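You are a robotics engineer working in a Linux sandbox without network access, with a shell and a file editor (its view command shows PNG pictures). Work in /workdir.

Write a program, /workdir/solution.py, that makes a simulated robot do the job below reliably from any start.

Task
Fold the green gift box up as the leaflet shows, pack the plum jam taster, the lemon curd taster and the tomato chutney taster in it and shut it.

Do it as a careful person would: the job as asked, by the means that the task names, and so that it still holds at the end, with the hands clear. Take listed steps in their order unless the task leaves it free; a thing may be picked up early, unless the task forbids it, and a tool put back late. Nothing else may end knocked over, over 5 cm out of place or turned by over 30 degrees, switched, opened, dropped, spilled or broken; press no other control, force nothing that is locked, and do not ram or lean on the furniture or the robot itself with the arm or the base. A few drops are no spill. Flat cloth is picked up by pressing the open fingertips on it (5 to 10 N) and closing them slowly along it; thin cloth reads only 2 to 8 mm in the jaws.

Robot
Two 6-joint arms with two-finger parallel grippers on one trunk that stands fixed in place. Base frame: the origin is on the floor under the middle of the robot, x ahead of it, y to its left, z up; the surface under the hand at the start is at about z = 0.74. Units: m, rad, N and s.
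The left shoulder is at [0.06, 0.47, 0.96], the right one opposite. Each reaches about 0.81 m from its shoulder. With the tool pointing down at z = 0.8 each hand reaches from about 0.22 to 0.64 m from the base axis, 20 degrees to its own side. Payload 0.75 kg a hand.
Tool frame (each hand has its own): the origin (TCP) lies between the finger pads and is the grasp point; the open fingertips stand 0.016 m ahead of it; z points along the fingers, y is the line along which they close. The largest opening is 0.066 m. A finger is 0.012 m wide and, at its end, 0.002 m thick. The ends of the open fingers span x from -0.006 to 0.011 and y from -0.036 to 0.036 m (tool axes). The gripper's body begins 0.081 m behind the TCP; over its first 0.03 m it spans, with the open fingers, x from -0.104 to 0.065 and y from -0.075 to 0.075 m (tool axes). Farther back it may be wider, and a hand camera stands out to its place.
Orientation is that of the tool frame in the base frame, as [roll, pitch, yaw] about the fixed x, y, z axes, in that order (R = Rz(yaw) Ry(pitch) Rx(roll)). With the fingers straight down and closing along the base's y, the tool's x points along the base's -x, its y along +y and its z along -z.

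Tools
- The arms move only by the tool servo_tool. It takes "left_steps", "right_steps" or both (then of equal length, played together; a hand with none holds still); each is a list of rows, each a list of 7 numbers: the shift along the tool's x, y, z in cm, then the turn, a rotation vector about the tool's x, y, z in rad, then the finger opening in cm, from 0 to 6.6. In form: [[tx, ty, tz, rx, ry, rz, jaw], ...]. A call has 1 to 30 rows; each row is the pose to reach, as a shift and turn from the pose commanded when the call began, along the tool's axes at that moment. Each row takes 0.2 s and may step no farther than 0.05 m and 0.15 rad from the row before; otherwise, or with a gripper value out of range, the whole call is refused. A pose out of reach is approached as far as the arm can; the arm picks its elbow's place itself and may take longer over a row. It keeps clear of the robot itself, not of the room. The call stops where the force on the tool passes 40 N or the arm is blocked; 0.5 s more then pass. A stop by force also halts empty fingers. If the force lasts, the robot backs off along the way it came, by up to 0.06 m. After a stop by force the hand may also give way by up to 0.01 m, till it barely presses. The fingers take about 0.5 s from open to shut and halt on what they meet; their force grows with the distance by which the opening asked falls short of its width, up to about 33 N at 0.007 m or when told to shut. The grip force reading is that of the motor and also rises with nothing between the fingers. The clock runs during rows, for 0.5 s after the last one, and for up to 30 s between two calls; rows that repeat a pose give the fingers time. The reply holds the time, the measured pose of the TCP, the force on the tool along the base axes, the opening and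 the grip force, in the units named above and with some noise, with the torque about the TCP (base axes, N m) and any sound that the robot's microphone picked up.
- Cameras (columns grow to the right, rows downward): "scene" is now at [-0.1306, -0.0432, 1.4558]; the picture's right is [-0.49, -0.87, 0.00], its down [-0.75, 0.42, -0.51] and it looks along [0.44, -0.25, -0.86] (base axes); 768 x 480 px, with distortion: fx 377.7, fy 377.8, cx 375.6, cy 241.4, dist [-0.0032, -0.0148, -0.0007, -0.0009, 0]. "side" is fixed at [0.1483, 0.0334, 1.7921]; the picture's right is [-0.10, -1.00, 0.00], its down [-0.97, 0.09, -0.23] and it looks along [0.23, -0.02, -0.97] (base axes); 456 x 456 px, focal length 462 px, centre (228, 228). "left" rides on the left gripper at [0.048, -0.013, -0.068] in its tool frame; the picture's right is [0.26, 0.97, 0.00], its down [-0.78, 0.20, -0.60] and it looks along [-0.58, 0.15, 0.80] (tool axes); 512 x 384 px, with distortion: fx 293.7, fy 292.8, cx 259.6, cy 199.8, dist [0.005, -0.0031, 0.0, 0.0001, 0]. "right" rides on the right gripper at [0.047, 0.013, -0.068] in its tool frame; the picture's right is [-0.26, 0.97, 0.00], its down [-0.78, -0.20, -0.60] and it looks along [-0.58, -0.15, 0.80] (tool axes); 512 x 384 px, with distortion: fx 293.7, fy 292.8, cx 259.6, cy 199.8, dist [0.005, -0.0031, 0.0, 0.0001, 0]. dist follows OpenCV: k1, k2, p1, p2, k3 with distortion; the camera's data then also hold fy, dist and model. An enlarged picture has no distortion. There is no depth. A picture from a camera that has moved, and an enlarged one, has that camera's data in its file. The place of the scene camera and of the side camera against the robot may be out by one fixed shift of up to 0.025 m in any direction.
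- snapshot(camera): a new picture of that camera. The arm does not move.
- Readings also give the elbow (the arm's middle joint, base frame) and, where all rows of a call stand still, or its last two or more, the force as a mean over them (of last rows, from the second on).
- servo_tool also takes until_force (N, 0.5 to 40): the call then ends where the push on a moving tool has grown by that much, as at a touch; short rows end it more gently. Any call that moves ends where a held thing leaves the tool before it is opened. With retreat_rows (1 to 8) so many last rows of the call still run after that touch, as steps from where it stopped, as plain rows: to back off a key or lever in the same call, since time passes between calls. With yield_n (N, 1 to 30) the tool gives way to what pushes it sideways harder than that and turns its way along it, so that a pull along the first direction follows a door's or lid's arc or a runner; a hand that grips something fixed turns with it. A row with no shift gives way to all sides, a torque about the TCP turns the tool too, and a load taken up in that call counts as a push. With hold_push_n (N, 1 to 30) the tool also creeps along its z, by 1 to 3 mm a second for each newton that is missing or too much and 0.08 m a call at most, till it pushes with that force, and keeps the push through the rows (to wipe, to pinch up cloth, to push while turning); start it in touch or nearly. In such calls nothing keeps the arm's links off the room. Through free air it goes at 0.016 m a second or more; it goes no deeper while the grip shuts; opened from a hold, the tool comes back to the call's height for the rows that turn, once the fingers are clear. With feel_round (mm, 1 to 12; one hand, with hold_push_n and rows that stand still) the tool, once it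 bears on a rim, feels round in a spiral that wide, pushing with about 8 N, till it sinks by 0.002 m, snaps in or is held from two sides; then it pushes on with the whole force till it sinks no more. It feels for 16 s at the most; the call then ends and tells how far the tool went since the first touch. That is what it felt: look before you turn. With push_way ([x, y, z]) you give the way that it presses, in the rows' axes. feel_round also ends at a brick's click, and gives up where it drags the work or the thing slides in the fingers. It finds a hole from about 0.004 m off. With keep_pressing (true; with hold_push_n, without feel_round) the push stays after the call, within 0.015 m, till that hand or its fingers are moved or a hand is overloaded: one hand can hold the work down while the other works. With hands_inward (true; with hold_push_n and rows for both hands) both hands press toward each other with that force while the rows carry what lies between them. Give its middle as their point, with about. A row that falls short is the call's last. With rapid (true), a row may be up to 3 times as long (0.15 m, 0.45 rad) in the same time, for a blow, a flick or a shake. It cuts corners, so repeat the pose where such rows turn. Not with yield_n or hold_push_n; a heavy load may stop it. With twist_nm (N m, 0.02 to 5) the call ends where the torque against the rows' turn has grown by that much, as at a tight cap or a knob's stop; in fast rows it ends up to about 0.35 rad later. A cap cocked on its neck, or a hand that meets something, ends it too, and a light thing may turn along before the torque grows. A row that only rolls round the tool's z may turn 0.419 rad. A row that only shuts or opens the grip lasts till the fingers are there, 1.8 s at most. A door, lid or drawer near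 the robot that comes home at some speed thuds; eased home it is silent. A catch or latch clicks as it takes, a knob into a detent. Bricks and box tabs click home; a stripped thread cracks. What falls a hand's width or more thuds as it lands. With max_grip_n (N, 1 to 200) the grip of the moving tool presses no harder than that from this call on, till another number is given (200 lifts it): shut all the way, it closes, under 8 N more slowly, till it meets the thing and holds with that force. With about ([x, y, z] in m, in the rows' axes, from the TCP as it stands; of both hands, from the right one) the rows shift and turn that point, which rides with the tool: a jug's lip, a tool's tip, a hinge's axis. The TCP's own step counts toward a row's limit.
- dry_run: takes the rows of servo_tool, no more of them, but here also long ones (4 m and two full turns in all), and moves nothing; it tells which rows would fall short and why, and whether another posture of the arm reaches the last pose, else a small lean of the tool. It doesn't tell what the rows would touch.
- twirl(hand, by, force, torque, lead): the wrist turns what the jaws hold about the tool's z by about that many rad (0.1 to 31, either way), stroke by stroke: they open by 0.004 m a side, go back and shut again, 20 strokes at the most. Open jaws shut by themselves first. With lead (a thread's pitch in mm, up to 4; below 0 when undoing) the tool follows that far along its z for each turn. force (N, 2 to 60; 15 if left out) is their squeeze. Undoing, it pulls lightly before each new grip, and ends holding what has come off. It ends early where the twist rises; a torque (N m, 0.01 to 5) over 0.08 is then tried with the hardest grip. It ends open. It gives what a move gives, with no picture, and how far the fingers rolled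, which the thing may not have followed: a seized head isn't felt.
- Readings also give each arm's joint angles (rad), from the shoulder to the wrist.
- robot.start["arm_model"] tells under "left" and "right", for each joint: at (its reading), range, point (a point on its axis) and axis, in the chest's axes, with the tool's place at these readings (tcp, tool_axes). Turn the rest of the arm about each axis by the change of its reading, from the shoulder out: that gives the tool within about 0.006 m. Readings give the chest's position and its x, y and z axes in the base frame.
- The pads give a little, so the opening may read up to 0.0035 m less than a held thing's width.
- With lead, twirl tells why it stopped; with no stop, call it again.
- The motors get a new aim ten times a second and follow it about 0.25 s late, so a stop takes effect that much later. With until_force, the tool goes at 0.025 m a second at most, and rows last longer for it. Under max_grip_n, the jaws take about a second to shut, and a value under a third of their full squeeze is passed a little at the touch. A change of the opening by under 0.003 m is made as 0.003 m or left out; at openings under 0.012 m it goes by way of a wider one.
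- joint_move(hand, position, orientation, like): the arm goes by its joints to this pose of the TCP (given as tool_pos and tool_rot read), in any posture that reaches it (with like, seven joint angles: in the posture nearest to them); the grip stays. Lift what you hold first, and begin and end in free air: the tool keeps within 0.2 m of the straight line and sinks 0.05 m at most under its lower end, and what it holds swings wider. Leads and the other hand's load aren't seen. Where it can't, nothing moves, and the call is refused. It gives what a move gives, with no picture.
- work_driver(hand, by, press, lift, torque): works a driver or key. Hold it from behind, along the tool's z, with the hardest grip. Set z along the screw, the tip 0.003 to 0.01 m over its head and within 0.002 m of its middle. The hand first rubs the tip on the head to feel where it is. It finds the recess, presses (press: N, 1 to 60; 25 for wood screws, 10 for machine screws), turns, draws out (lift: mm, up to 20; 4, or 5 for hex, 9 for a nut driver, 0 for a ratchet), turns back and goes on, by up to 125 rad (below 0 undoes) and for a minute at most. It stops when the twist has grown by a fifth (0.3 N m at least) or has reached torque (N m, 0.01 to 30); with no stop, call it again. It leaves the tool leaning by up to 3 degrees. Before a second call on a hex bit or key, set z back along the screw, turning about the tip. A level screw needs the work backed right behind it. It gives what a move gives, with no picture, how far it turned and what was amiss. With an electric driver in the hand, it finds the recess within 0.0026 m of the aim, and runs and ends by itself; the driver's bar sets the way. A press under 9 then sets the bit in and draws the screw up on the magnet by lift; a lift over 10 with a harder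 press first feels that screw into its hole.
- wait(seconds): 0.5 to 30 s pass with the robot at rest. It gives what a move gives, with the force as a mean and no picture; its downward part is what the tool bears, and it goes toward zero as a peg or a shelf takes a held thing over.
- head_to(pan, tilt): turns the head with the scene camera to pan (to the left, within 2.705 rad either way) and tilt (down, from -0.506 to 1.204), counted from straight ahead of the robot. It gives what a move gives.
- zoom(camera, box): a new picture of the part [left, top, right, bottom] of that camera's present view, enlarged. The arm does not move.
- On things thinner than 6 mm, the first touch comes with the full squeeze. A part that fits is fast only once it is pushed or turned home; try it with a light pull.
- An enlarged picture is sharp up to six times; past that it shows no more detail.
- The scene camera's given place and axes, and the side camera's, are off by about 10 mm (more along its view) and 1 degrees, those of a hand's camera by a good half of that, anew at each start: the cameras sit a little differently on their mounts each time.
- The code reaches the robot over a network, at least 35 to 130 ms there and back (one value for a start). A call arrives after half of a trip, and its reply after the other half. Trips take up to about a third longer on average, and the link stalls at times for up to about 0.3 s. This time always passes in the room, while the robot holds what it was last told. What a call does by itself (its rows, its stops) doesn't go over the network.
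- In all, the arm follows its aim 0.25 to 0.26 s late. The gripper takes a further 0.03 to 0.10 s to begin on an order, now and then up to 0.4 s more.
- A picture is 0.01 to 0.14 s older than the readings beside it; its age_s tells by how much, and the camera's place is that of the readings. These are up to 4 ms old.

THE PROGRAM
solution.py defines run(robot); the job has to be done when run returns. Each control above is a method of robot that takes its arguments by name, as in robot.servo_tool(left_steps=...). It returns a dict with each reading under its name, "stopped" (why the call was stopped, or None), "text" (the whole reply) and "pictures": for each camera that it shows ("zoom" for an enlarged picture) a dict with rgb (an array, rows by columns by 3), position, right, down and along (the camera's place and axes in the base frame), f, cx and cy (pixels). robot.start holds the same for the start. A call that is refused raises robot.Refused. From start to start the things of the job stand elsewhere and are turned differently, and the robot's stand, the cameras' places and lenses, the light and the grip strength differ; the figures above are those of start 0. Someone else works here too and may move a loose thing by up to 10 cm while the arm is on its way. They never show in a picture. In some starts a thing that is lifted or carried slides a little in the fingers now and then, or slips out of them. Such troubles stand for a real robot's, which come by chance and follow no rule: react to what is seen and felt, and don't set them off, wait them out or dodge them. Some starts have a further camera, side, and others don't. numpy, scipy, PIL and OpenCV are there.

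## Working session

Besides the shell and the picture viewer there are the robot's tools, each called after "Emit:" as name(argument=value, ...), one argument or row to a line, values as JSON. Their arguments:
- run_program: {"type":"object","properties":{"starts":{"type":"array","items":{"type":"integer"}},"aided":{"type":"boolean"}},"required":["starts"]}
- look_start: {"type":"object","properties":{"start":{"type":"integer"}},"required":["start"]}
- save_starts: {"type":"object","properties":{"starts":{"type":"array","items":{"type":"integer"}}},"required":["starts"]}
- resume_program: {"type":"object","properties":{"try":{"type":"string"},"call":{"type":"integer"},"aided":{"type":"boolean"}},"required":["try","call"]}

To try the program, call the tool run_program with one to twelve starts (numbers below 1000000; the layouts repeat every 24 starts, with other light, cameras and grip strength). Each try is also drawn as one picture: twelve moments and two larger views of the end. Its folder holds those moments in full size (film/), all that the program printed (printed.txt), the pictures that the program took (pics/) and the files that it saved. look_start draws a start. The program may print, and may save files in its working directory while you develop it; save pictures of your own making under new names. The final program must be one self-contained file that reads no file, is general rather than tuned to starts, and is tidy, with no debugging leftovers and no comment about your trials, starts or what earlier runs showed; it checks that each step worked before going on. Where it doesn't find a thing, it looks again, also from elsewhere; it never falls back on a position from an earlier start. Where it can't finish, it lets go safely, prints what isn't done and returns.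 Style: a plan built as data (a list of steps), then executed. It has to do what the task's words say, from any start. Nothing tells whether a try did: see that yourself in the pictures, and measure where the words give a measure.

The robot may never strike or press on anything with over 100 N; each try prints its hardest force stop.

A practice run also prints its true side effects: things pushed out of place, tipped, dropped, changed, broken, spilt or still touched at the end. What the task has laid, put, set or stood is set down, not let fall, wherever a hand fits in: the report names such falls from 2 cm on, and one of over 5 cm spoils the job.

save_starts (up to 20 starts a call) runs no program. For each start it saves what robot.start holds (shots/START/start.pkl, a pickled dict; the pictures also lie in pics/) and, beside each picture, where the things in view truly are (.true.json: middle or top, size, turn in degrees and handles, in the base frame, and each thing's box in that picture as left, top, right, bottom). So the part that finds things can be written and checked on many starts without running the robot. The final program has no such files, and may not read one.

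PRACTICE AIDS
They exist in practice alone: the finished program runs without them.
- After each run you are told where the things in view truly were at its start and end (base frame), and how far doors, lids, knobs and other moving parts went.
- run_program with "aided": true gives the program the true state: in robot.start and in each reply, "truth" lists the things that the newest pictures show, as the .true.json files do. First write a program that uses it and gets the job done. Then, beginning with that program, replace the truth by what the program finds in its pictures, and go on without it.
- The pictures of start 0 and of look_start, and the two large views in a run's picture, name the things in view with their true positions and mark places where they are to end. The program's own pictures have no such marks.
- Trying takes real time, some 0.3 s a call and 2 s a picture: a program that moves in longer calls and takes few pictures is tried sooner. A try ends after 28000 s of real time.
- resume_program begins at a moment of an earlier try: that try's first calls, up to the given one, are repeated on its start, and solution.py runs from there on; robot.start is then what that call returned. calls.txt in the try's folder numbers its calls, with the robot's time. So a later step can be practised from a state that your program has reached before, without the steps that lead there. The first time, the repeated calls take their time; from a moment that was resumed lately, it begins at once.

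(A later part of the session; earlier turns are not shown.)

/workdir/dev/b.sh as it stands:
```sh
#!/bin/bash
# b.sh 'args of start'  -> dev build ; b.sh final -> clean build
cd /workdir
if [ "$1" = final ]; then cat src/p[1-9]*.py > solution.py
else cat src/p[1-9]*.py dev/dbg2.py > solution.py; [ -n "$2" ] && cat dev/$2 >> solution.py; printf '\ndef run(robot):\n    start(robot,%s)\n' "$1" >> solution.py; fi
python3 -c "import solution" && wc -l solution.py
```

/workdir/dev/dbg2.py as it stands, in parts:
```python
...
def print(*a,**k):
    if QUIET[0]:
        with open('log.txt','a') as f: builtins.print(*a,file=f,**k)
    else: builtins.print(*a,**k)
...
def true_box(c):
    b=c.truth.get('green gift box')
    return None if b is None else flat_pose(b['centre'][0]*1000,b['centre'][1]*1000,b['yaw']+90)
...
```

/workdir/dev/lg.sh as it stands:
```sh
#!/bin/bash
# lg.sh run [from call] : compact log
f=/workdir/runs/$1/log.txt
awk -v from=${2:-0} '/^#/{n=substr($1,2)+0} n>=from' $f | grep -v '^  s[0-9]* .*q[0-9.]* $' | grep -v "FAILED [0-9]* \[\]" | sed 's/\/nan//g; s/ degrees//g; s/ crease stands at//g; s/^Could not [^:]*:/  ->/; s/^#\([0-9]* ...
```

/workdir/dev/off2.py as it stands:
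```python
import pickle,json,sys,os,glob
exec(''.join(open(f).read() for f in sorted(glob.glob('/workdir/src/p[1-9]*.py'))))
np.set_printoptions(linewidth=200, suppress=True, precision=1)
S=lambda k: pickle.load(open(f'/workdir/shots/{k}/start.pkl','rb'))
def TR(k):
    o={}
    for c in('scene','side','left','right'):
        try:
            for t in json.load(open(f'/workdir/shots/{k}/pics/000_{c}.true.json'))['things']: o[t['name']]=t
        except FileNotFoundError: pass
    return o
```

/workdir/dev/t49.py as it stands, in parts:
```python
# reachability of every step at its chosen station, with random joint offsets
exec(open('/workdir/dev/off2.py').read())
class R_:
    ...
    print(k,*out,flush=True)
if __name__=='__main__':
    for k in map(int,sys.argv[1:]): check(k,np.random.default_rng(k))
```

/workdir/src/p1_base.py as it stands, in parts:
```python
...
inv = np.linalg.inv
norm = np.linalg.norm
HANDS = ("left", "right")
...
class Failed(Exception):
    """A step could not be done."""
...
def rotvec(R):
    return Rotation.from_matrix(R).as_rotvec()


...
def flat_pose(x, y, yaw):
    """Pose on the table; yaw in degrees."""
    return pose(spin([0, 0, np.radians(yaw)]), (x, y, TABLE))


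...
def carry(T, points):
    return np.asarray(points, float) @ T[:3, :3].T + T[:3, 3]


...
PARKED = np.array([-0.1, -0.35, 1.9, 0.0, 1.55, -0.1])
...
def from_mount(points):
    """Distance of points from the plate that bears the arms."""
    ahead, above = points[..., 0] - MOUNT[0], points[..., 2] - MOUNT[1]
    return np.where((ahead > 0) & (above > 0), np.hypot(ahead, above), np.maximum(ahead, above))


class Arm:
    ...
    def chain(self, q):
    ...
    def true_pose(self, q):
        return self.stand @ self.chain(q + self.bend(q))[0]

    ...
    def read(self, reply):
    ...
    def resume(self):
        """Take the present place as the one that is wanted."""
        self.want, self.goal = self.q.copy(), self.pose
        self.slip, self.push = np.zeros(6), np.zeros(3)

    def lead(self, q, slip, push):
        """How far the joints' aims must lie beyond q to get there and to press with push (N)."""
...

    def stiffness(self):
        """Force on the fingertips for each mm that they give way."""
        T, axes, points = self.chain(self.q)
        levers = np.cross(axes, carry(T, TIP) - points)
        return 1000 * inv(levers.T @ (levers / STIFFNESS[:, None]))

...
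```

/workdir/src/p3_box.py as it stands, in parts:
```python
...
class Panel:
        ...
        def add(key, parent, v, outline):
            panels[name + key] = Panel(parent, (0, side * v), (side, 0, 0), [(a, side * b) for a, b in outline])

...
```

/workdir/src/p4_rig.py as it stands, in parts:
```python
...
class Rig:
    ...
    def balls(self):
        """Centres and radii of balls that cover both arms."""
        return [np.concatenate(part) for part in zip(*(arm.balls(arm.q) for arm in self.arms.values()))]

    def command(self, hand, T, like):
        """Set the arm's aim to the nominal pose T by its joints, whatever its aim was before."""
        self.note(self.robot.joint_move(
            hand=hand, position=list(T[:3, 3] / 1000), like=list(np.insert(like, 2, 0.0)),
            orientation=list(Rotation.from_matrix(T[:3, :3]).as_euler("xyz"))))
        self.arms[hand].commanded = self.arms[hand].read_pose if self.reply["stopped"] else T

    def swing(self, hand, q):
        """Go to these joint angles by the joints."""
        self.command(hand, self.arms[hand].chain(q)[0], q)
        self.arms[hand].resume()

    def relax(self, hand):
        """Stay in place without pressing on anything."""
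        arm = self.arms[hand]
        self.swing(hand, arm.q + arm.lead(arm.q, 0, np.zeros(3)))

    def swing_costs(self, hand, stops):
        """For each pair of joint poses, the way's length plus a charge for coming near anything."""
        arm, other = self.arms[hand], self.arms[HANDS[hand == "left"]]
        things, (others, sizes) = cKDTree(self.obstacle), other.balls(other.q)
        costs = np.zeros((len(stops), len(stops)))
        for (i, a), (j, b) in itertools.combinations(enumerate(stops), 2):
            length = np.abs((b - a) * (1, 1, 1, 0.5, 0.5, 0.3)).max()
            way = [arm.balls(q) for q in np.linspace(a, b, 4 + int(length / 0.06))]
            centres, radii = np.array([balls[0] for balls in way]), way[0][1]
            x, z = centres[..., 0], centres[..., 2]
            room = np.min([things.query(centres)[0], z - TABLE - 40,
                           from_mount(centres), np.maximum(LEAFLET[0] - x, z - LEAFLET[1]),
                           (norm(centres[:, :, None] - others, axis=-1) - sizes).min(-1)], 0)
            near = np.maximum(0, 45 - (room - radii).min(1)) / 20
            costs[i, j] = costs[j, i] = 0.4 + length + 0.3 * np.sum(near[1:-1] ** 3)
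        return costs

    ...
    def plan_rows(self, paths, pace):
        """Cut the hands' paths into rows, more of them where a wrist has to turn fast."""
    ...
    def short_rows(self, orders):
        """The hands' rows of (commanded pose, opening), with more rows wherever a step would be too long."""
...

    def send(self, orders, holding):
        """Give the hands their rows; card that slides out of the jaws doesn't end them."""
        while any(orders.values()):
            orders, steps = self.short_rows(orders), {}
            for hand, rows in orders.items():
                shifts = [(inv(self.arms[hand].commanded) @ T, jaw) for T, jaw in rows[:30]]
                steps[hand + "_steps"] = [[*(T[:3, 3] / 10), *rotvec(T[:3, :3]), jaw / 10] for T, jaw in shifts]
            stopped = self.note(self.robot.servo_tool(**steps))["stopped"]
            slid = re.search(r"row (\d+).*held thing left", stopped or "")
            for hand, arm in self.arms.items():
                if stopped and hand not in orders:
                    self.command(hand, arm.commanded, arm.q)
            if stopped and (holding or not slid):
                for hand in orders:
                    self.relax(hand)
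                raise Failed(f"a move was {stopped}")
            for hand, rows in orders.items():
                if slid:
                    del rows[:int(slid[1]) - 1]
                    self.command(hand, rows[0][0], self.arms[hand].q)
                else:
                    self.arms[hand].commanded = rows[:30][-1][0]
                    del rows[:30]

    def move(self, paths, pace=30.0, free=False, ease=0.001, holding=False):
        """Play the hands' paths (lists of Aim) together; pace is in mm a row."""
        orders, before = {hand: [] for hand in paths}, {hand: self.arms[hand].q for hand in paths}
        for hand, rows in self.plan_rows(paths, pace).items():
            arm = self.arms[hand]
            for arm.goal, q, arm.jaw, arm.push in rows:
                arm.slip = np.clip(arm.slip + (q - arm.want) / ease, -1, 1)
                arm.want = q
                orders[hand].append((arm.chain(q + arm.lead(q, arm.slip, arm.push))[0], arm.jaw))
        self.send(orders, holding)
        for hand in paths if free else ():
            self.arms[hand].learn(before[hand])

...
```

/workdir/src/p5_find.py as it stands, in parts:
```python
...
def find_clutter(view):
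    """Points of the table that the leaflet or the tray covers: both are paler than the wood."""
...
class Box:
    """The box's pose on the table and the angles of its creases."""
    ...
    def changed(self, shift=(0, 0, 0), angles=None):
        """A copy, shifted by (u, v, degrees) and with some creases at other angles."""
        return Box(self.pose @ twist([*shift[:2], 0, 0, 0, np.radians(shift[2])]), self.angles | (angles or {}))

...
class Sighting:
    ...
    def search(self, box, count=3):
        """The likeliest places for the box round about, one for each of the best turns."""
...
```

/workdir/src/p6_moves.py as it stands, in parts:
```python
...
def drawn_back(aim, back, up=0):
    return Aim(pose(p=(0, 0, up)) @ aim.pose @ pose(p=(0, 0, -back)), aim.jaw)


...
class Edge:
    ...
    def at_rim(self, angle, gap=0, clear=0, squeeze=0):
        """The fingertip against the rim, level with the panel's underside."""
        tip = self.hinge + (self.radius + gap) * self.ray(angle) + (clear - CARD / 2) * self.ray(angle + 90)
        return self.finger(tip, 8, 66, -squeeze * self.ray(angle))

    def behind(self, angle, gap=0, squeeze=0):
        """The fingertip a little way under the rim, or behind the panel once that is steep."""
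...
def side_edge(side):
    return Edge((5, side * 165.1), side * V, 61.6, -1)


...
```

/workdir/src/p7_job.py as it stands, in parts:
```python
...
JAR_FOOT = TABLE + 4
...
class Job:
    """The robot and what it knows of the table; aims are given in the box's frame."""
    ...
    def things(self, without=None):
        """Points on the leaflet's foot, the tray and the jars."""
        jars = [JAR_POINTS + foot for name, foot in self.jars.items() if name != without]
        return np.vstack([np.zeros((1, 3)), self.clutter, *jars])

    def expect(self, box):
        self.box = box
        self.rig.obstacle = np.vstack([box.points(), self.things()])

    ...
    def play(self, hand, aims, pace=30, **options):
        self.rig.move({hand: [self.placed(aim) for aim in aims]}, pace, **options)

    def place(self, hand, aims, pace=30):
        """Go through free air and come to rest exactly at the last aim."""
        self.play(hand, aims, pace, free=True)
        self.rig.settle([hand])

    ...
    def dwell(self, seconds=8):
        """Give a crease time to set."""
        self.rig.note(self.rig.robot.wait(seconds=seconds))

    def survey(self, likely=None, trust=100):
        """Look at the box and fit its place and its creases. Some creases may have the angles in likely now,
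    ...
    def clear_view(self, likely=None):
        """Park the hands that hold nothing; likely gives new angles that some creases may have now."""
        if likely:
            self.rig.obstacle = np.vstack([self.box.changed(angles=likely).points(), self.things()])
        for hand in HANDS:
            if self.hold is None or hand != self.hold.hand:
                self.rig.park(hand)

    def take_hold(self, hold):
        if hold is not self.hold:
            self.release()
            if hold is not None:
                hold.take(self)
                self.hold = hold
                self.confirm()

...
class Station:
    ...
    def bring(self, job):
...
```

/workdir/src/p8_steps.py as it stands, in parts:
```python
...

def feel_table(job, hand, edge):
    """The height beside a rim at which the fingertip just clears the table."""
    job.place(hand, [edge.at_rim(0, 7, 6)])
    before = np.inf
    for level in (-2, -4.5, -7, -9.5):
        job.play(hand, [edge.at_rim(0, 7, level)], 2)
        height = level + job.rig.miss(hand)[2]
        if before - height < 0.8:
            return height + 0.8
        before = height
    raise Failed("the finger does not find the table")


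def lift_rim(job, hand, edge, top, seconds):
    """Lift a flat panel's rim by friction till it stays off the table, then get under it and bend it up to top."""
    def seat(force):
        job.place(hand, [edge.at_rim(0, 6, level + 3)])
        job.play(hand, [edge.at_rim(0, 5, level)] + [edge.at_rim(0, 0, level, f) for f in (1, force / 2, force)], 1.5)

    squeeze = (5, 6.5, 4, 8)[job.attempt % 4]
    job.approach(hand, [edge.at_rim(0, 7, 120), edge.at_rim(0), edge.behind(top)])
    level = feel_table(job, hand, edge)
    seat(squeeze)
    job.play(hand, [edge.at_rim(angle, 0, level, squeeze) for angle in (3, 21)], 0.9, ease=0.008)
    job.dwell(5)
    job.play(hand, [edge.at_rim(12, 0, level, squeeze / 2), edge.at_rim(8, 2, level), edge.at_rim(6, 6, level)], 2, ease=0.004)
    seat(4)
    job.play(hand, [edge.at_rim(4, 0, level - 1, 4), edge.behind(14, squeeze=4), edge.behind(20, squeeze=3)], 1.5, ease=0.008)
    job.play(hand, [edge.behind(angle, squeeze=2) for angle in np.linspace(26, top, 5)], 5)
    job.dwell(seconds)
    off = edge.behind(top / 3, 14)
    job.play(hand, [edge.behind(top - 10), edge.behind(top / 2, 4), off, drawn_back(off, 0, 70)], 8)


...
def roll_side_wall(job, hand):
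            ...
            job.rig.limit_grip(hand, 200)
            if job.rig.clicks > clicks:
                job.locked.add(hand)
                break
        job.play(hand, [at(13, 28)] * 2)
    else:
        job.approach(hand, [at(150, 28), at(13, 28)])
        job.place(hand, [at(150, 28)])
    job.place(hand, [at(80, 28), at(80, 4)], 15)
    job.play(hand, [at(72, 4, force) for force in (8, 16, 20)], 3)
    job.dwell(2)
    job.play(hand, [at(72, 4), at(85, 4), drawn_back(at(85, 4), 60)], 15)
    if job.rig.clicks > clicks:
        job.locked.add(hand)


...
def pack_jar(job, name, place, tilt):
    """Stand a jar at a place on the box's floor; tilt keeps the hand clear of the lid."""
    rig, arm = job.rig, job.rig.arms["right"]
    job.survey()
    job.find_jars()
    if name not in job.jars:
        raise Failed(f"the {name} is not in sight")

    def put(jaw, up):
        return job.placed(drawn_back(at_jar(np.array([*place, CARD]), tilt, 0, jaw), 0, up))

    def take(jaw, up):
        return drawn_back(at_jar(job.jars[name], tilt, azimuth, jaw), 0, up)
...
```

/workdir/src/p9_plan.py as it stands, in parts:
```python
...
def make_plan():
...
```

```bash
cd /workdir && python3 - <<'E'
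def sub(f,a,b):
    s=open(f).read(); assert s.count(a)==1,(f,a,s.count(a)); open(f,'w').write(s.replace(a,b))
sub('src/p6_moves.py','side * V, 61.6, -1)','side * V, 61.6, side)')
sub('src/p8_steps.py','[edge.at_rim(0, 7, 120), edge.at_rim(0), edge.behind(top)]','[edge.at_rim(0, 7, 120), edge.at_rim(0), edge.behind(14), edge.behind(top)]')
sub('src/p8_steps.py','''    job.place(hand, [at(80, 28), at(80, 4)], 15)
    job.play(hand, [at(72, 4, force) for force in (8, 16, 20)], 3)
    job.dwell(2)
    job.play(hand, [at(72, 4), at(85, 4), drawn_back(at(85, 4), 60)], 15)
''','''    job.place(hand, [at(80, 28), at(80, 4, middle=88)], 15)
    job.play(hand, [at(72, 4, force, 88) for force in (8, 16, 24)], 3)
    job.dwell(2)
    job.play(hand, [at(72, 4, middle=88), at(85, 4), drawn_back(at(85, 4), 60)], 15)
''')
s=open('src/p4_rig.py').read()
a=s.index('    def command(self'); b=s.index('    def swing_costs')
s=s[:a]+'''    def command(self, hand, T, like):
        """Set the arm's aim to the nominal pose T by its joints, whatever its aim was before."""
        self.note(self.robot.joint_move(
            hand=hand, position=list(T[:3, 3] / 1000), like=list(np.insert(like, 2, 0.0)),
            orientation=list(Rotation.from_matrix(T[:3, :3]).as_euler("xyz"))))
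        self.arms[hand].commanded = self.arms[hand].unloaded() if self.reply["stopped"] else T

    def restore(self, hand, T):
        """Give an arm an aim close by: by its joints, which is exact even after a stop, or else by rows."""
        try:
            self.command(hand, T, self.arms[hand].q)
        except self.robot.Refused:
            self.send({hand: [(T, self.arms[hand].jaw)]})

    def swing(self, hand, q):
        """Go to these joint angles by the joints."""
        self.command(hand, self.arms[hand].chain(q)[0], q)
        self.arms[hand].resume()

    def relax(self, hand):
        """Stay in place without pressing on anything."""
        self.restore(hand, self.arms[hand].unloaded())
        self.arms[hand].resume()

'''+s[b:]
a=s.index('    def send(self'); b=s.index('    def move(self')
s=s[:a]+'''    def send(self, orders, holding=False):
        """Give the hands their rows; card that slides out of the jaws doesn't end them."""
        while any(orders.values()):
            orders, steps = self.short_rows(orders), {}
            for hand, rows in orders.items():
                shifts = [(inv(self.arms[hand].commanded) @ T, jaw) for T, jaw in rows[:30]]
                steps[hand + "_steps"] = [[*(T[:3, 3] / 10), *rotvec(T[:3, :3]), jaw / 10] for T, jaw in shifts]
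            stopped = self.note(self.robot.servo_tool(**steps))["stopped"]
            if not stopped:
                for hand, rows in orders.items():
                    self.arms[hand].commanded = rows[:30][-1][0]
                    del rows[:30]
                continue
            slid = re.search(r"row (\\d+).*held thing left", stopped)
            idle = {hand: arm.commanded for hand, arm in self.arms.items() if hand not in orders}
            for arm in self.arms.values():
                arm.commanded = arm.unloaded()
            for hand, T in idle.items():
                self.restore(hand, T)
            if holding or not slid:
                for hand in orders:
                    self.relax(hand)
                raise Failed(f"a move was {stopped}")
            for hand, rows in orders.items():
                del rows[:int(slid[1]) - 1]
                self.restore(hand, rows[0][0])

'''+s[b:]
open('src/p4_rig.py','w').write(s)
sub('src/p1_base.py','''    def stiffness(self):''','''    def unloaded(self):
        """The aim with which the arm stays where it is and presses on nothing."""
        return self.chain(self.q + self.lead(self.q, 0, np.zeros(3)))[0]

    def stiffness(self):''')
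E
cat > dev/t58.py <<'E'
# whole plan with perfect arms: reach, joint limits and clearances, random joint offsets
exec(open('/workdir/dev/off2.py').read())
class R_:
    Refused=KeyError
    def __init__(s,k): s.start=S(k)
def check(k,rng,verbose=False):
    job=Job(R_(k)); rig=job.rig; tr=TR(k); out=[]; worst={}
    for a in rig.arms.values(): a.offset=rng.normal(0,1,6)*[.015,.015,.015,.045,.045,.045]; a.q=PARKED.copy(); a.pose=a.true_pose(a.q); a.resume()
    job.jars={n[:-7]:np.array([*np.array(t['centre'][:2])*1000,JAR_FOOT]) for n,t in tr.items() if n.endswith(' taster')}
    b=tr['green gift box']; job.clutter=find_clutter(rig.scene); job.expect(Box(flat_pose(b['centre'][0]*1000,b['centre'][1]*1000,b['yaw']+90)))
    def at(hand,q):
        a=rig.arms[hand]; a.q=q; a.pose=a.true_pose(q); a.width=a.jaw; a.force=np.array([0,0,27.])
        if cur[0].action is pack_jar and a.jaw==30: a.width=41
    def swing(hand,q): at(hand,q); rig.arms[hand].resume()
    def note(key,v):
        key=(cur[0].text,key); worst[key]=min(worst.get(key,999),v)
    def move(paths,pace=30,free=False,ease=0,holding=False):
        th=cKDTree(job.things(cur[0].arguments[0] if cur[0].action is pack_jar else None))
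        for hand,rows in rig.plan_rows(paths,pace).items():
            a=rig.arms[hand]; o=rig.arms[HANDS[hand=='left']]; oc,orr=o.balls(o.q)
            for a.goal,a.want,a.jaw,a.push in rows:
                at(hand,a.want); c,r=a.balls(a.q)
                note('lim',100*min((a.q-a.limits[:,0]).min(),(a.limits[:,1]-a.q).min())-6)
                if cur[0].action is not pack_jar: note('things',(th.query(c)[0]-r).min())
                note('mount',(from_mount(c[:12])-r[:12]).min()-10)
                if len(paths)==1: note('other',(norm(c[:,None]-oc,axis=-1)-orr-r[:,None]).min())
    rig.swing=swing; rig.move=move; rig.limit_grip=lambda *a:0; job.dwell=lambda *a:0
    job.survey=lambda likely=None,*a: job.expect(job.box.changed(angles=likely)); job.find_jars=lambda *a:0
    rig.look=lambda h:None
    G=globals(); G['feel_table']=lambda *a:0; G['find_jar']=lambda v,name,*a: job.jars[name]
    cur=[None]
    for step in make_plan()[2:]:
        cur[0]=step
        try:
            if step.station: step.station.bring(job); job.take_hold(step.hold)
            if step.action is not calibrate_on_blank: step.action(job,*step.arguments)
            if step.gives: job.clear_view(step.gives)
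        except Failed as e:
            out.append(f'!{step.text}: {e}')
            for h in HANDS:
                if not(job.hold and job.hold.hand==h): swing(h,PARKED)
        job.survey(step.gives)
        if step.action is roll_side_wall: job.locked.add(step.arguments[0]); job.survey({'back':88,'front':88})
        if step.action is pack_jar: job.jars[step.arguments[0]]=carry(job.box.pose,(*step.arguments[1],3))
    print(k,*out,*[f"[{''.join(w[0] for w in t.split())} {key} {v:.0f}]" for (t,key),v in worst.items() if v<0],flush=True)
if __name__=='__main__':
    for k in map(int,sys.argv[1:]): check(k%24,np.random.default_rng(k))
E
time (seq 0 23 | xargs -P 2 -n 12 python3 dev/t58.py | sort -n | cut -c1-300)
```

```text
0 [rtfw other -2] [rtlswi other -7]
1 [rtfw other -2] [rtlswi other -7]
2 [rtfw other -2] [rtlswi other -7]
3 [rtfw other -2] [rtlswi other -7]
4 [rtfw other -2] [rtlswi other -7]
5 [ltlfe lim -0] [rtfw other -2] [ftrfei lim -0] [rtlswi other -7]
6 [rtfw other -2] [rtlswi other -7]
7 [ltlbe mount -9] [rtbw mount -9] [rtfw other -2] [rtlswi other -7]
8 [rtfw other -2] [rtlswi other -7]
9 [ltlbe mount -9] [rtbw mount -9] [rtfw other -2] [rtlswi other -7]
10 [rtfw other -2] [rtlswi other -7]
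11 [ltlbe lim -0] [rtbw lim -0] [rtfw other -2] [rtlswi other -7]
12 [ltlfe lim -1] [rtfw other -2] [ftrfei lim -1] [rtlswi other -7] [pttc mount -1]
13 [rtfw other -2] [rtlswi other -7]
14 [rtfw other -2] [rtlswi other -7]
15 [rtfw other -2] [rtlswi other -7]
16 [ltlbe mount -9] [rtbw mount -9] [rtfw other -2] [rtrsw things -0] [rtlswi other -7] [ptpj mount -1]
17 [ltlfe lim -0] [rtfw other -2] [ftrfei lim -0] [rtlswi other -7]
18 [rtfw other -2] [rtlswi other -7]
19 [stbipact lim -2] [ltlbe lim -2] [rtbw lim -2] [ltlfe lim -3] [rtfw other -2] [ftrfei lim -3] [ftrfei mount -4] [rtlswi other -7]
20 [ltlfe lim -0] [rtfw other -2] [ftrfei lim -0] [rtlswi other -7]
21 [ltlfe lim -0] [rtfw other -2] [ftrfei lim -0] [rtlswi other -7]
22 [rtfw other -2] [rtlswi other -7]
23 [rtfw other -2] [rtlswi other -7]
real	3m6.487s
user	6m3.038s
sys	0m0.212s
```

```bash
cd /workdir && dev/b.sh 'attempts=3'
```

```text
2166 solution.py
```

Emit:
run_program(
  starts=[8,16,10,7],
  aided=true,
)

```text
start 8: the program ran to its end; ended at 1482 s after 932 calls; force stops 0; side effects: none; picture: runs/099_start8/film.png
truly, at the start (base frame, m): green gift box middle [0.367, 0.019, 0.741], turned -128.0 degrees; plum jam taster middle [0.309, -0.282, 0.764], turned -131.0 degrees; green gift box inside top [0.37, 0.016, 0.743], turned -128.0 degrees; lemon curd taster middle [0.357, -0.322, 0.764], turned -131.0 degrees; tomato chutney taster middle [0.405, -0.363, 0.764], turned -131.0 degrees; taster tray middle [0.357, -0.322, 0.746], turned -131.0 degrees; green gift box front wall middle [0.298, 0.074, 0.741], turned to 0.0 degrees (shut 90.0, open 0.0); green gift box right front ear middle [0.227, -0.017, 0.741], turned to -0.0 degrees (shut 90.0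, open 0.0); green gift box right outer wall middle [0.289, -0.08, 0.741], turned to -0.0 degrees (shut 90.0, open 0.0); green gift box right wall top middle [0.266, -0.108, 0.741], turned to 0.0 degrees (shut 90.0, open 0.0); green gift box right lid wing middle [0.44, -0.174, 0.741], turned to 0.0 degrees (shut 90.0, open 0.0); green gift box back wall middle [0.437, -0.037, 0.741], turned to -0.0 degrees (shut 90.0, open 0.0); green gift box left front ear middle [0.37, 0.163, 0.741], turned to -0.0 degrees (shut 90.0, open 0.0); green gift box right inner wall middle [0.245, -0.136, 0.741], turned to 0.0 degrees (shut 90.0, open 0.0); green gift box right back ear middle [0.364, -0.126, 0.741], turned to 0.0 degrees (shut 90.0, open 0.0); green gift box left outer wall middle [0.445, 0.118, 0.741], turned to -0.0 degrees (shut 90.0, open 0.0)
truly, at the end (base frame, m): green gift box middle [0.335, 0.097, 0.741], turned -90.0 degrees; plum jam taster middle [0.364, 0.097, 0.762], turned -74.0 degrees; green gift box inside top [0.339, 0.097, 0.743], turned -90.0 degrees; lemon curd taster middle [0.32, 0.127, 0.762], turned -126.0 degrees; tomato chutney taster middle [0.332, 0.064, 0.762], turned -113.0 degrees; taster tray middle [0.357, -0.322, 0.746], turned -131.0 degrees; green gift box left wall top middle [0.335, 0.187, 0.807], turned to 85.5 degrees (shut 90.0, open 0.0); green gift box left outer wall middle [0.335, 0.19, 0.774], turned to 89.6 degrees (shut 90.0, open 0.0); green gift box left front ear middle [0.303, 0.187, 0.773], turned to 89.5 degrees (shut 90.0, open 0.0); green gift box left inner wall middle [0.335, 0.183, 0.775], turned to 93.8 degrees (shut 90.0, open 0.0); green gift box left back ear middle [0.366, 0.187, 0.772], turned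 to 89.5 degrees (shut 90.0, open 0.0); green gift box left lid wing middle [0.336, 0.176, 0.781], turned to 96.6 degrees (shut 90.0, open 0.0)
truly, parts that move: green gift box front wall turns from 90 (shut) to 0 (open) degrees: 0 at the start, 0 to 146.4 on the way, 89.3 at the end; green gift box right front ear turns from 90 (shut) to 0 (open) degrees: -0 at the start, -27.7 to 155.4 on the way, 89.5 at the end; green gift box right outer wall turns from 90 (shut) to 0 (open) degrees: -0 at the start, -0 to 90.4 on the way, 89.6 at the end; green gift box right wall top turns from 90 (shut) to 0 (open) degrees: 0 at the start, 0 to 99.4 on the way, 92.5 at the end; green gift box right lid wing turns from 90 (shut) to 0 (open) degrees: 0 at the start, 0 to 165.5 on the way, 98.4 at the end; green gift box back wall turns from 90 (shut) to 0 (open) degrees: -0 at the start, -0 to 131.5 on the way, 91.1 at the end; green gift box left front ear turns from 90 (shut) to 0 (open) degrees: -0 at the start, -27.9 to 163.2 on the way, 89.5 at the end; green gift box right inner wall turns from 90 (shut) to 0 (open) degrees: 0 at the start, -0.1 to 104.7 on the way, 86.9 at the end
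DONE 932 1482.3

start 16: the program ran to its end; ended at 1209 s after 738 calls; force stops 0; side effects: none; picture: runs/099_start16/film.png
truly, at the start (base frame, m): green gift box middle [0.287, 0.163, 0.741], turned -100.0 degrees; plum jam taster middle [0.338, -0.117, 0.764], turned -164.0 degrees; green gift box inside top [0.291, 0.162, 0.743], turned -100.0 degrees; lemon curd taster middle [0.356, -0.177, 0.764], turned -164.0 degrees; tomato chutney taster middle [0.374, -0.238, 0.764], turned -164.0 degrees; green gift box back wall middle [0.375, 0.147, 0.741], turned to -0.0 degrees (shut 90.0, open 0.0); green gift box right back ear middle [0.353, 0.034, 0.741], turned to 0.0 degrees (shut 90.0, open 0.0); green gift box right outer wall middle [0.265, 0.039, 0.741], turned to -0.0 degrees (shut 90.0, open 0.0); green gift box lid middle [0.461, 0.132, 0.741], turned to -0.0 degrees (shut 90.0, open 0.0); green gift box right wall top middle [0.259, 0.003, 0.741], turned to 0.0 degrees (shut 90.0, open 0.0); green gift box right lid wing middle [0.442, 0.027, 0.741], turned to 0.0 degrees (shut 90.0, open 0.0); green gift box front wall middle [0.2, 0.178, 0.741], turned to 0.0 degrees (shut 90.0, open 0.0); green gift box left back ear middle [0.394, 0.26, 0.741], turned to 0.0 degrees (shut 90.0, open 0.0); green gift box right front ear middle [0.181, 0.065, 0.741], turned to -0.0 degrees (shut 90.0, open 0.0); green gift box left outer wall middle [0.31, 0.287, 0.741], turned to -0.0 degrees (shut 90.0, open 0.0); green gift box right inner wall middle [0.252, -0.031, 0.741], turned to 0.0 degrees (shut 90.0, open 0.0)
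truly, at the end (base frame, m): green gift box middle [0.334, 0.12, 0.741], turned -91.0 degrees; plum jam taster middle [0.338, -0.117, 0.764], turned -164.0 degrees; green gift box inside top [0.338, 0.12, 0.743], turned -91.0 degrees; lemon curd taster middle [0.355, -0.181, 0.764], turned -163.0 degrees; tomato chutney taster middle [0.374, -0.238, 0.764], turned -164.0 degrees; green gift box left lid wing middle [0.394, 0.225, 0.862], turned to 1.2 degrees (shut 90.0, open 0.0); green gift box left wall top middle [0.336, 0.21, 0.807], turned to 81.5 degrees (shut 90.0, open 0.0); green gift box tuck flap middle [0.395, 0.119, 0.945], turned to -0.9 degrees (shut 90.0, open 0.0); green gift box left outer wall middle [0.336, 0.213, 0.774], turned to 89.6 degrees (shut 90.0, open 0.0); green gift box left front ear middle [0.304, 0.211, 0.773], turned to 89.5 degrees (shut 90.0, open 0.0); green gift box left inner wall middle [0.336, 0.206, 0.776], turned to 97.8 degrees (shut 90.0, open 0.0); green gift box left back ear middle [0.367, 0.209, 0.773], turned to 89.5 degrees (shut 90.0, open 0.0); green gift box lid middle [0.392, 0.119, 0.861], turned to -0.9 degrees (shut 90.0, open 0.0)
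truly, parts that move: green gift box back wall turns from 90 (shut) to 0 (open) degrees: -0 at the start, -0 to 130.9 on the way, 89.4 at the end; green gift box right back ear turns from 90 (shut) to 0 (open) degrees: 0 at the start, 0 to 145.5 on the way, 89.5 at the end; green gift box right outer wall turns from 90 (shut) to 0 (open) degrees: -0 at the start, -0 to 90.5 on the way, 89.6 at the end; green gift box lid turns from 90 (shut) to 0 (open) degrees: -0 at the start, -2.5 to 2.1 on the way, -0.9 at the end; green gift box right wall top turns from 90 (shut) to 0 (open) degrees: 0 at the start, 0 to 99.2 on the way, 81 at the end; green gift box right lid wing turns from 90 (shut) to 0 (open) degrees: 0 at the start, -1.1 to 1.3 on the way, 1.2 at the end; green gift box front wall turns from 90 (shut) to 0 (open) degrees: 0 at the start, 0 to 146.7 on the way, 89.4 at the end; green gift box left back ear turns from 90 (shut) to 0 (open) degrees: 0 at the start, -2.7 to 157.4 on the way, 89.5 at the end
UNDONE 738 1208.6 roll the left side wall in

start 10: the program ran to its end; ended at 1123 s after 708 calls; force stops 0; side effects: none; picture: runs/099_start10/film.png
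truly, at the start (base frame, m): green gift box middle [0.32, 0.215, 0.741], turned -61.0 degrees; plum jam taster middle [0.262, -0.201, 0.764], turned -23.0 degrees; green gift box inside top [0.324, 0.217, 0.743], turned -61.0 degrees; lemon curd taster middle [0.287, -0.143, 0.764], turned -23.0 degrees; tomato chutney taster middle [0.312, -0.086, 0.764], turned -23.0 degrees; green gift box front wall middle [0.243, 0.172, 0.741], turned to 0.0 degrees (shut 90.0, open 0.0); green gift box right outer wall middle [0.381, 0.105, 0.741], turned to -0.0 degrees (shut 90.0, open 0.0); green gift box right front ear middle [0.299, 0.072, 0.741], turned to -0.0 degrees (shut 90.0, open 0.0); taster tray middle [0.287, -0.143, 0.746], turned -23.0 degrees; green gift box right wall top middle [0.399, 0.074, 0.741], turned to 0.0 degrees (shut 90.0, open 0.0); green gift box back wall middle [0.398, 0.258, 0.741], turned to -0.0 degrees (shut 90.0, open 0.0); green gift box right back ear middle [0.453, 0.157, 0.741], turned to 0.0 degrees (shut 90.0, open 0.0); green gift box right inner wall middle [0.416, 0.043, 0.741], turned to 0.0 degrees (shut 90.0, open 0.0); green gift box left front ear middle [0.188, 0.273, 0.741], turned to -0.0 degrees (shut 90.0, open 0.0); green gift box left outer wall middle [0.259, 0.325, 0.741], turned to -0.0 degrees (shut 90.0, open 0.0); green gift box left back ear middle [0.341, 0.358, 0.741], turned to 0.0 degrees (shut 90.0, open 0.0)
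truly, at the end (base frame, m): green gift box middle [0.333, 0.124, 0.741], turned -92.0 degrees; plum jam taster middle [0.262, -0.201, 0.764], turned -23.0 degrees; green gift box inside top [0.337, 0.124, 0.743], turned -92.0 degrees; lemon curd taster middle [0.287, -0.143, 0.764], turned -23.0 degrees; tomato chutney taster middle [0.312, -0.086, 0.764], turned -23.0 degrees; green gift box left lid wing middle [0.394, 0.228, 0.862], turned to 1.2 degrees (shut 90.0, open 0.0); green gift box left wall top middle [0.336, 0.214, 0.806], turned to 92.0 degrees (shut 90.0, open 0.0); green gift box tuck flap middle [0.391, 0.122, 0.945], turned to -0.0 degrees (shut 90.0, open 0.0); green gift box left outer wall middle [0.336, 0.217, 0.774], turned to 89.6 degrees (shut 90.0, open 0.0); green gift box left front ear middle [0.305, 0.215, 0.773], turned to 89.5 degrees (shut 90.0, open 0.0); green gift box left inner wall middle [0.336, 0.21, 0.774], turned to 87.4 degrees (shut 90.0, open 0.0); green gift box left back ear middle [0.368, 0.213, 0.773], turned to 89.5 degrees (shut 90.0, open 0.0); green gift box lid middle [0.39, 0.122, 0.861], turned to 0.3 degrees (shut 90.0, open 0.0)
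truly, parts that move: green gift box front wall turns from 90 (shut) to 0 (open) degrees: 0 at the start, 0 to 146.6 on the way, 89.5 at the end; green gift box right outer wall turns from 90 (shut) to 0 (open) degrees: -0 at the start, -0 to 90.5 on the way, 89.6 at the end; green gift box right front ear turns from 90 (shut) to 0 (open) degrees: -0 at the start, -27.9 to 158.4 on the way, 89.5 at the end; green gift box right wall top turns from 90 (shut) to 0 (open) degrees: 0 at the start, -0.2 to 95.8 on the way, 91 at the end; green gift box back wall turns from 90 (shut) to 0 (open) degrees: -0 at the start, -0 to 132.3 on the way, 89.4 at the end; green gift box right back ear turns from 90 (shut) to 0 (open) degrees: 0 at the start, -0.2 to 150 on the way, 89.5 at the end; green gift box right inner wall turns from 90 (shut) to 0 (open) degrees: 0 at the start, -0.3 to 110.2 on the way, 88.4 at the end; green gift box left front ear turns from 90 (shut) to 0 (open) degrees: -0 at the start, -27.9 to 157.8 on the way, 89.5 at the end
UNDONE 708 1122.6 roll the left side wall in

start 7: the program ran to its end; ended at 1612 s after 1119 calls; force stops 0; side effects: none; picture: runs/099_start7/film.png
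truly, at the start (base frame, m): green gift box middle [0.297, 0.111, 0.741], turned -80.0 degrees; plum jam taster middle [0.414, -0.169, 0.764], turned 160.0 degrees; green gift box inside top [0.301, 0.112, 0.743], turned -80.0 degrees; lemon curd taster middle [0.392, -0.228, 0.764], turned 160.0 degrees; tomato chutney taster middle [0.371, -0.287, 0.764], turned 160.0 degrees; green gift box right back ear middle [0.404, 0.014, 0.741], turned to 0.0 degrees (shut 90.0, open 0.0); green gift box back wall middle [0.385, 0.127, 0.741], turned to -0.0 degrees (shut 90.0, open 0.0); green gift box right outer wall middle [0.319, -0.013, 0.741], turned to -0.0 degrees (shut 90.0, open 0.0); green gift box right wall top middle [0.326, -0.048, 0.741], turned to 0.0 degrees (shut 90.0, open 0.0); green gift box right front ear middle [0.231, -0.017, 0.741], turned to -0.0 degrees (shut 90.0, open 0.0); green gift box front wall middle [0.21, 0.096, 0.741], turned to 0.0 degrees (shut 90.0, open 0.0); green gift box right lid wing middle [0.49, 0.038, 0.741], turned to 0.0 degrees (shut 90.0, open 0.0); green gift box right inner wall middle [0.332, -0.083, 0.741], turned to 0.0 degrees (shut 90.0, open 0.0); green gift box lid middle [0.471, 0.142, 0.741], turned to -0.0 degrees (shut 90.0, open 0.0); taster tray middle [0.392, -0.228, 0.746], turned 160.0 degrees; green gift box left back ear middle [0.363, 0.24, 0.741], turned to 0.0 degrees (shut 90.0, open 0.0)
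truly, at the end (base frame, m): green gift box middle [0.334, 0.097, 0.741], turned -90.0 degrees; plum jam taster middle [0.359, 0.1, 0.762], turned -157.0 degrees; green gift box inside top [0.338, 0.097, 0.743], turned -90.0 degrees; lemon curd taster middle [0.318, 0.129, 0.762], turned 152.0 degrees; tomato chutney taster middle [0.318, 0.067, 0.762], turned 161.0 degrees; green gift box left wall top middle [0.333, 0.187, 0.806], turned to 91.4 degrees (shut 90.0, open 0.0); green gift box left outer wall middle [0.333, 0.191, 0.774], turned to 89.6 degrees (shut 90.0, open 0.0); green gift box left front ear middle [0.301, 0.187, 0.773], turned to 89.5 degrees (shut 90.0, open 0.0); taster tray middle [0.392, -0.228, 0.746], turned 160.0 degrees; green gift box left inner wall middle [0.333, 0.183, 0.774], turned to 88.0 degrees (shut 90.0, open 0.0); green gift box left back ear middle [0.364, 0.187, 0.772], turned to 89.5 degrees (shut 90.0, open 0.0); green gift box left lid wing middle [0.334, 0.176, 0.781], turned to 97.0 degrees (shut 90.0, open 0.0)
truly, parts that move: green gift box right back ear turns from 90 (shut) to 0 (open) degrees: 0 at the start, -0.1 to 149 on the way, 89.5 at the end; green gift box back wall turns from 90 (shut) to 0 (open) degrees: -0 at the start, -0 to 133.7 on the way, 91.2 at the end; green gift box right outer wall turns from 90 (shut) to 0 (open) degrees: -0 at the start, -0 to 90.4 on the way, 89.6 at the end; green gift box right wall top turns from 90 (shut) to 0 (open) degrees: 0 at the start, 0 to 99.2 on the way, 93.5 at the end; green gift box right front ear turns from 90 (shut) to 0 (open) degrees: -0 at the start, -23.8 to 159.7 on the way, 89.5 at the end; green gift box front wall turns from 90 (shut) to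 0 (open) degrees: 0 at the start, 0 to 145 on the way, 89.2 at the end; green gift box right lid wing turns from 90 (shut) to 0 (open) degrees: 0 at the start, -1.3 to 168 on the way, 100 at the end; green gift box right inner wall turns from 90 (shut) to 0 (open) degrees: 0 at the start, -0.1 to 109.3 on the way, 85.9 at the end
DONE 1119 1611.8
```

```bash
cd /workdir; for r in 16 10; do echo == $r; dev/lg.sh 099_start$r 400 | grep -v 'cal \|jars'; done; for r in 8 7; do echo == $r; dev/lg.sh 099_start$r | grep -v '^  s\|cal ' | cut -c1-100; done
```

```text
== 16
#431 fold right back ear in
  s464 err[-1  4]0 q0.65 rbe=85/84
#464 lift rim of right side wall
  s489 err[-1  3]1 q0.63 row=2/0 riw=11 rwt=0
#489 raise right side wall
  s516 err[-1  4]1 q0.61 row=52/50
#516 roll right side wall in
  s519 err[-1  3]1 q0.60 llw=9/1
  s521 err[-1  4]1 q0.57 riw=13/4 llw=9/1
  s535 err[0 4]1 q0.58 fw=78/88
  s548 err[1 5]1 q0.68 fw=78/88
  STOP 568 row 2 (right hand): slid
  HEARD 585 click, click
  s599 err[0 5]0 q0.63 rwt=96/81 fw=78/88 row=91 riw=90
#599 lift rim of left side wall
  s603 err[0 4]0 q0.58 riw=90/98 rwt=96/81 fw=78/88
  s613 err[-1  4]0 q0.64 riw=90/98 rwt=96/81 fw=78/88
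  s632 err[-1  4]0 q0.58 riw=90/98 rwt=96/81 fw=78/88 liw=12 lwt=4 low=5
#632 raise left side wall
  s644 err[1 4]0 q0.69 riw=90/98 rwt=96/81 low=50
#644 roll left side wall in
  STOP 663 row 3 (left hand): slid
  HEARD 672 click, click
  s687 err[0 4]0 q0.62 riw=90/98 rwt=96/81 liw=18/98 low=90/90 lwt=81
  -> left outer 90, left top 81, left inner 18.
  s690 err[-1  5]0 q0.61 liw=14/98 lwt=83/81 low=91/90
#690 roll left side wall in (try 2)
  s692 err[-2  4]0 q0.65 riw=90/98 rwt=96/81
  s703 err[-1  4]0 q0.64 riw=90/98 rwt=96/81 liw=13/98
  s712 err[-1  4]0 q0.63 riw=90/98 rwt=96/81 liw=14/98 low=90/90 lwt=83
  -> left outer 90, left top 83, left inner 14.
  s715 err[0 5]0 q0.62 liw=15/98 lwt=110/81 low=92/90
#715 roll left side wall in (try 3)
  s717 err[0 4]0 q0.63 riw=90/98 rwt=96/81
  s727 err[0 4]0 q0.63 riw=89/98 rwt=96/81 liw=14/98
  s735 err[0 4]0 q0.65 riw=89/98 rwt=96/81 liw=13/98 low=90/90 lwt=85
  -> left outer 90, left top 85, left inner 13.
  s738 err[-1  4]0 q0.61 liw=15/98 lwt=110/82 low=91/90
== 10
#432 lift rim of right side wall
  s457 err[-2  0]0 q0.63 rfe=90/70 row=1/0 riw=11 rwt=6
#457 raise right side wall
  s479 err[-2  0]-0 q0.64 row=50/50
#479 roll right side wall in
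  STOP 535 row 3 (right hand): slid
  HEARD 544 click, click
  s554 err[-2  2]-0 q0.75 row=90 rwt=93 riw=90
#554 lift rim of left side wall
  s591 err[-3  0]-0 q0.72 liw=14 lwt=5 low=2
#591 raise left side wall
  s614 err[-3  0]-0 q0.74 low=50
#614 roll left side wall in
  STOP 637 row 3 (left hand): slid
  HEARD 639 click, click
  s658 err[-3  0]-0 q0.71 liw=8/87 low=90/90 lwt=89
  -> left outer 90, left top 89, left inner 8.
  s661 err[-3  1]-0 q0.72 liw=9/87 lwt=117/92 low=91/90
#661 roll left side wall in (try 2)
  s663 err[-3  1]-0 q0.67 lwt=116/92
  s672 err[-3  0]-0 q0.70 liw=9/87
  s681 err[-3 -1]-0 q0.71 liw=5/87 low=90/90 lwt=92
  -> left outer 90, left top 92, left inner 5.
  s684 err[-2  1]-0 q0.72 liw=6/87 lwt=116/92 low=91/90
#684 roll left side wall in (try 3)
  s686 err[-2  1]-0 q0.67 lwt=116/92
  s696 err[-3  0]-0 q0.71 liw=5/87
  s705 err[-3  0]-0 q0.72 liw=5/87 low=90/90 rfe=100/90 lwt=92
  -> left outer 90, left top 92, left inner 5.
  s708 err[-2  1]-0 q0.70 liw=5/87 lwt=104/92 low=91/90
== 8
#0 find blank
#6 calibrate arms on blank
  jars {'p': ([311, -280], [2, 2]), 'l': ([359, -321], [2, 1]), 't': ([407, -362], [2, 1])}
#43 slide blank into place and calibrate there
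  jars {'p': ([309, -279], [0, 3]), 'l': ([357, -319], [0, 3]), 't': ([405, -360], [0, 3])}
#133 lift left back ear
#167 raise back wall
#198 lift left front ear
#247 lift front wall
#258 raise front wall
#286 fold left front ear in
#310 fold left back ear in
#340 fold right front ear in
#406 fold right back ear in
#439 lift rim of right side wall
#461 raise right side wall
#478 roll right side wall in
  HEARD 534 click, click
  -> right outer 91, right top 123, right inner 12.
#555 roll right side wall in (try 2)
#575 lift rim of left side wall
#609 raise left side wall
#623 roll left side wall in
  STOP 645 row 2 (left hand): slid
  STOP 652 row 3 (left hand): slid
  HEARD 662 click, click
  -> left outer 87, left top 81, left inner 18.
#678 pack plum jam
  jars {'l': ([357, -319], [0, 3]), 't': ([405, -360], [0, 3]), 'p': ([363, 118], [-4, 1])}
#717 pack lemon curd
  jars {'p': ([363, 118], [-4, 1]), 't': ([405, -360], [0, 3]), 'l': ([316, 113], [1, -4])}
#741 pack tomato chutney
  jars {'p': ([363, 118], [-4, 2]), 'l': ([316, 113], [1, -3]), 't': ([352, 71], [-4, 2])}
#764 fold flap
#807 fold left wing
#842 fold right wing
#886 shut lid
#929 take hands away
== 7
#0 find blank
#6 calibrate arms on blank
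  jars {'p': ([417, -164], [3, 5]), 'l': ([396, -224], [4, 4]), 't': ([375, -282], [4, 5])}
#51 slide blank into place and calibrate there
  jars {'p': ([419, -162], [5, 7]), 'l': ([398, -221], [6, 7]), 't': ([377, -280], [6, 7])}
#141 lift left back ear
#178 raise back wall
#210 lift left front ear
#263 lift front wall
#275 raise front wall
#298 fold left front ear in
#330 fold left back ear in
#361 fold right front ear in
#430 fold right back ear in
#474 lift rim of right side wall
#501 raise right side wall
#526 roll right side wall in
  STOP 594 row 3 (right hand): slid
  HEARD 604 click, click
#618 lift rim of left side wall
#657 raise left side wall
#677 roll left side wall in
  STOP 700 row 2 (left hand): slid
  STOP 713 row 3 (left hand): slid
  HEARD 720 click, click
  -> left outer 88, left top 90, left inner 9.
#737 roll left side wall in (try 2)
  -> left outer 87, left top 93, left inner 6.
#768 roll left side wall in (try 3)
  -> left outer 87, left top 98, left inner 2.
#793 pack plum jam
  jars {'l': ([398, -221], [6, 7]), 't': ([377, -280], [6, 7]), 'p': ([361, 122], [1, 4])}
#839 pack lemon curd
  FAILED 852 ['pack_jar:1883']
  -> lemon curd is not under hand.
#856 pack plum jam
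  jars {'l': ([407, -192], [5, 7]), 't': ([377, -280], [6, 7]), 'p': ([361, 121], [1, 5])}
#888 pack lemon curd (try 2)
  jars {'p': ([361, 121], [1, 5]), 't': ([377, -280], [6, 7]), 'l': ([316, 114], [6, 0])}
#915 pack tomato chutney
  jars {'p': ([361, 121], [1, 5]), 'l': ([316, 114], [6, 0]), 't': ([349, 71], [1, 5])}
#945 fold flap
#991 fold left wing
#1022 fold right wing
#1068 shut lid
#1116 take hands away
```

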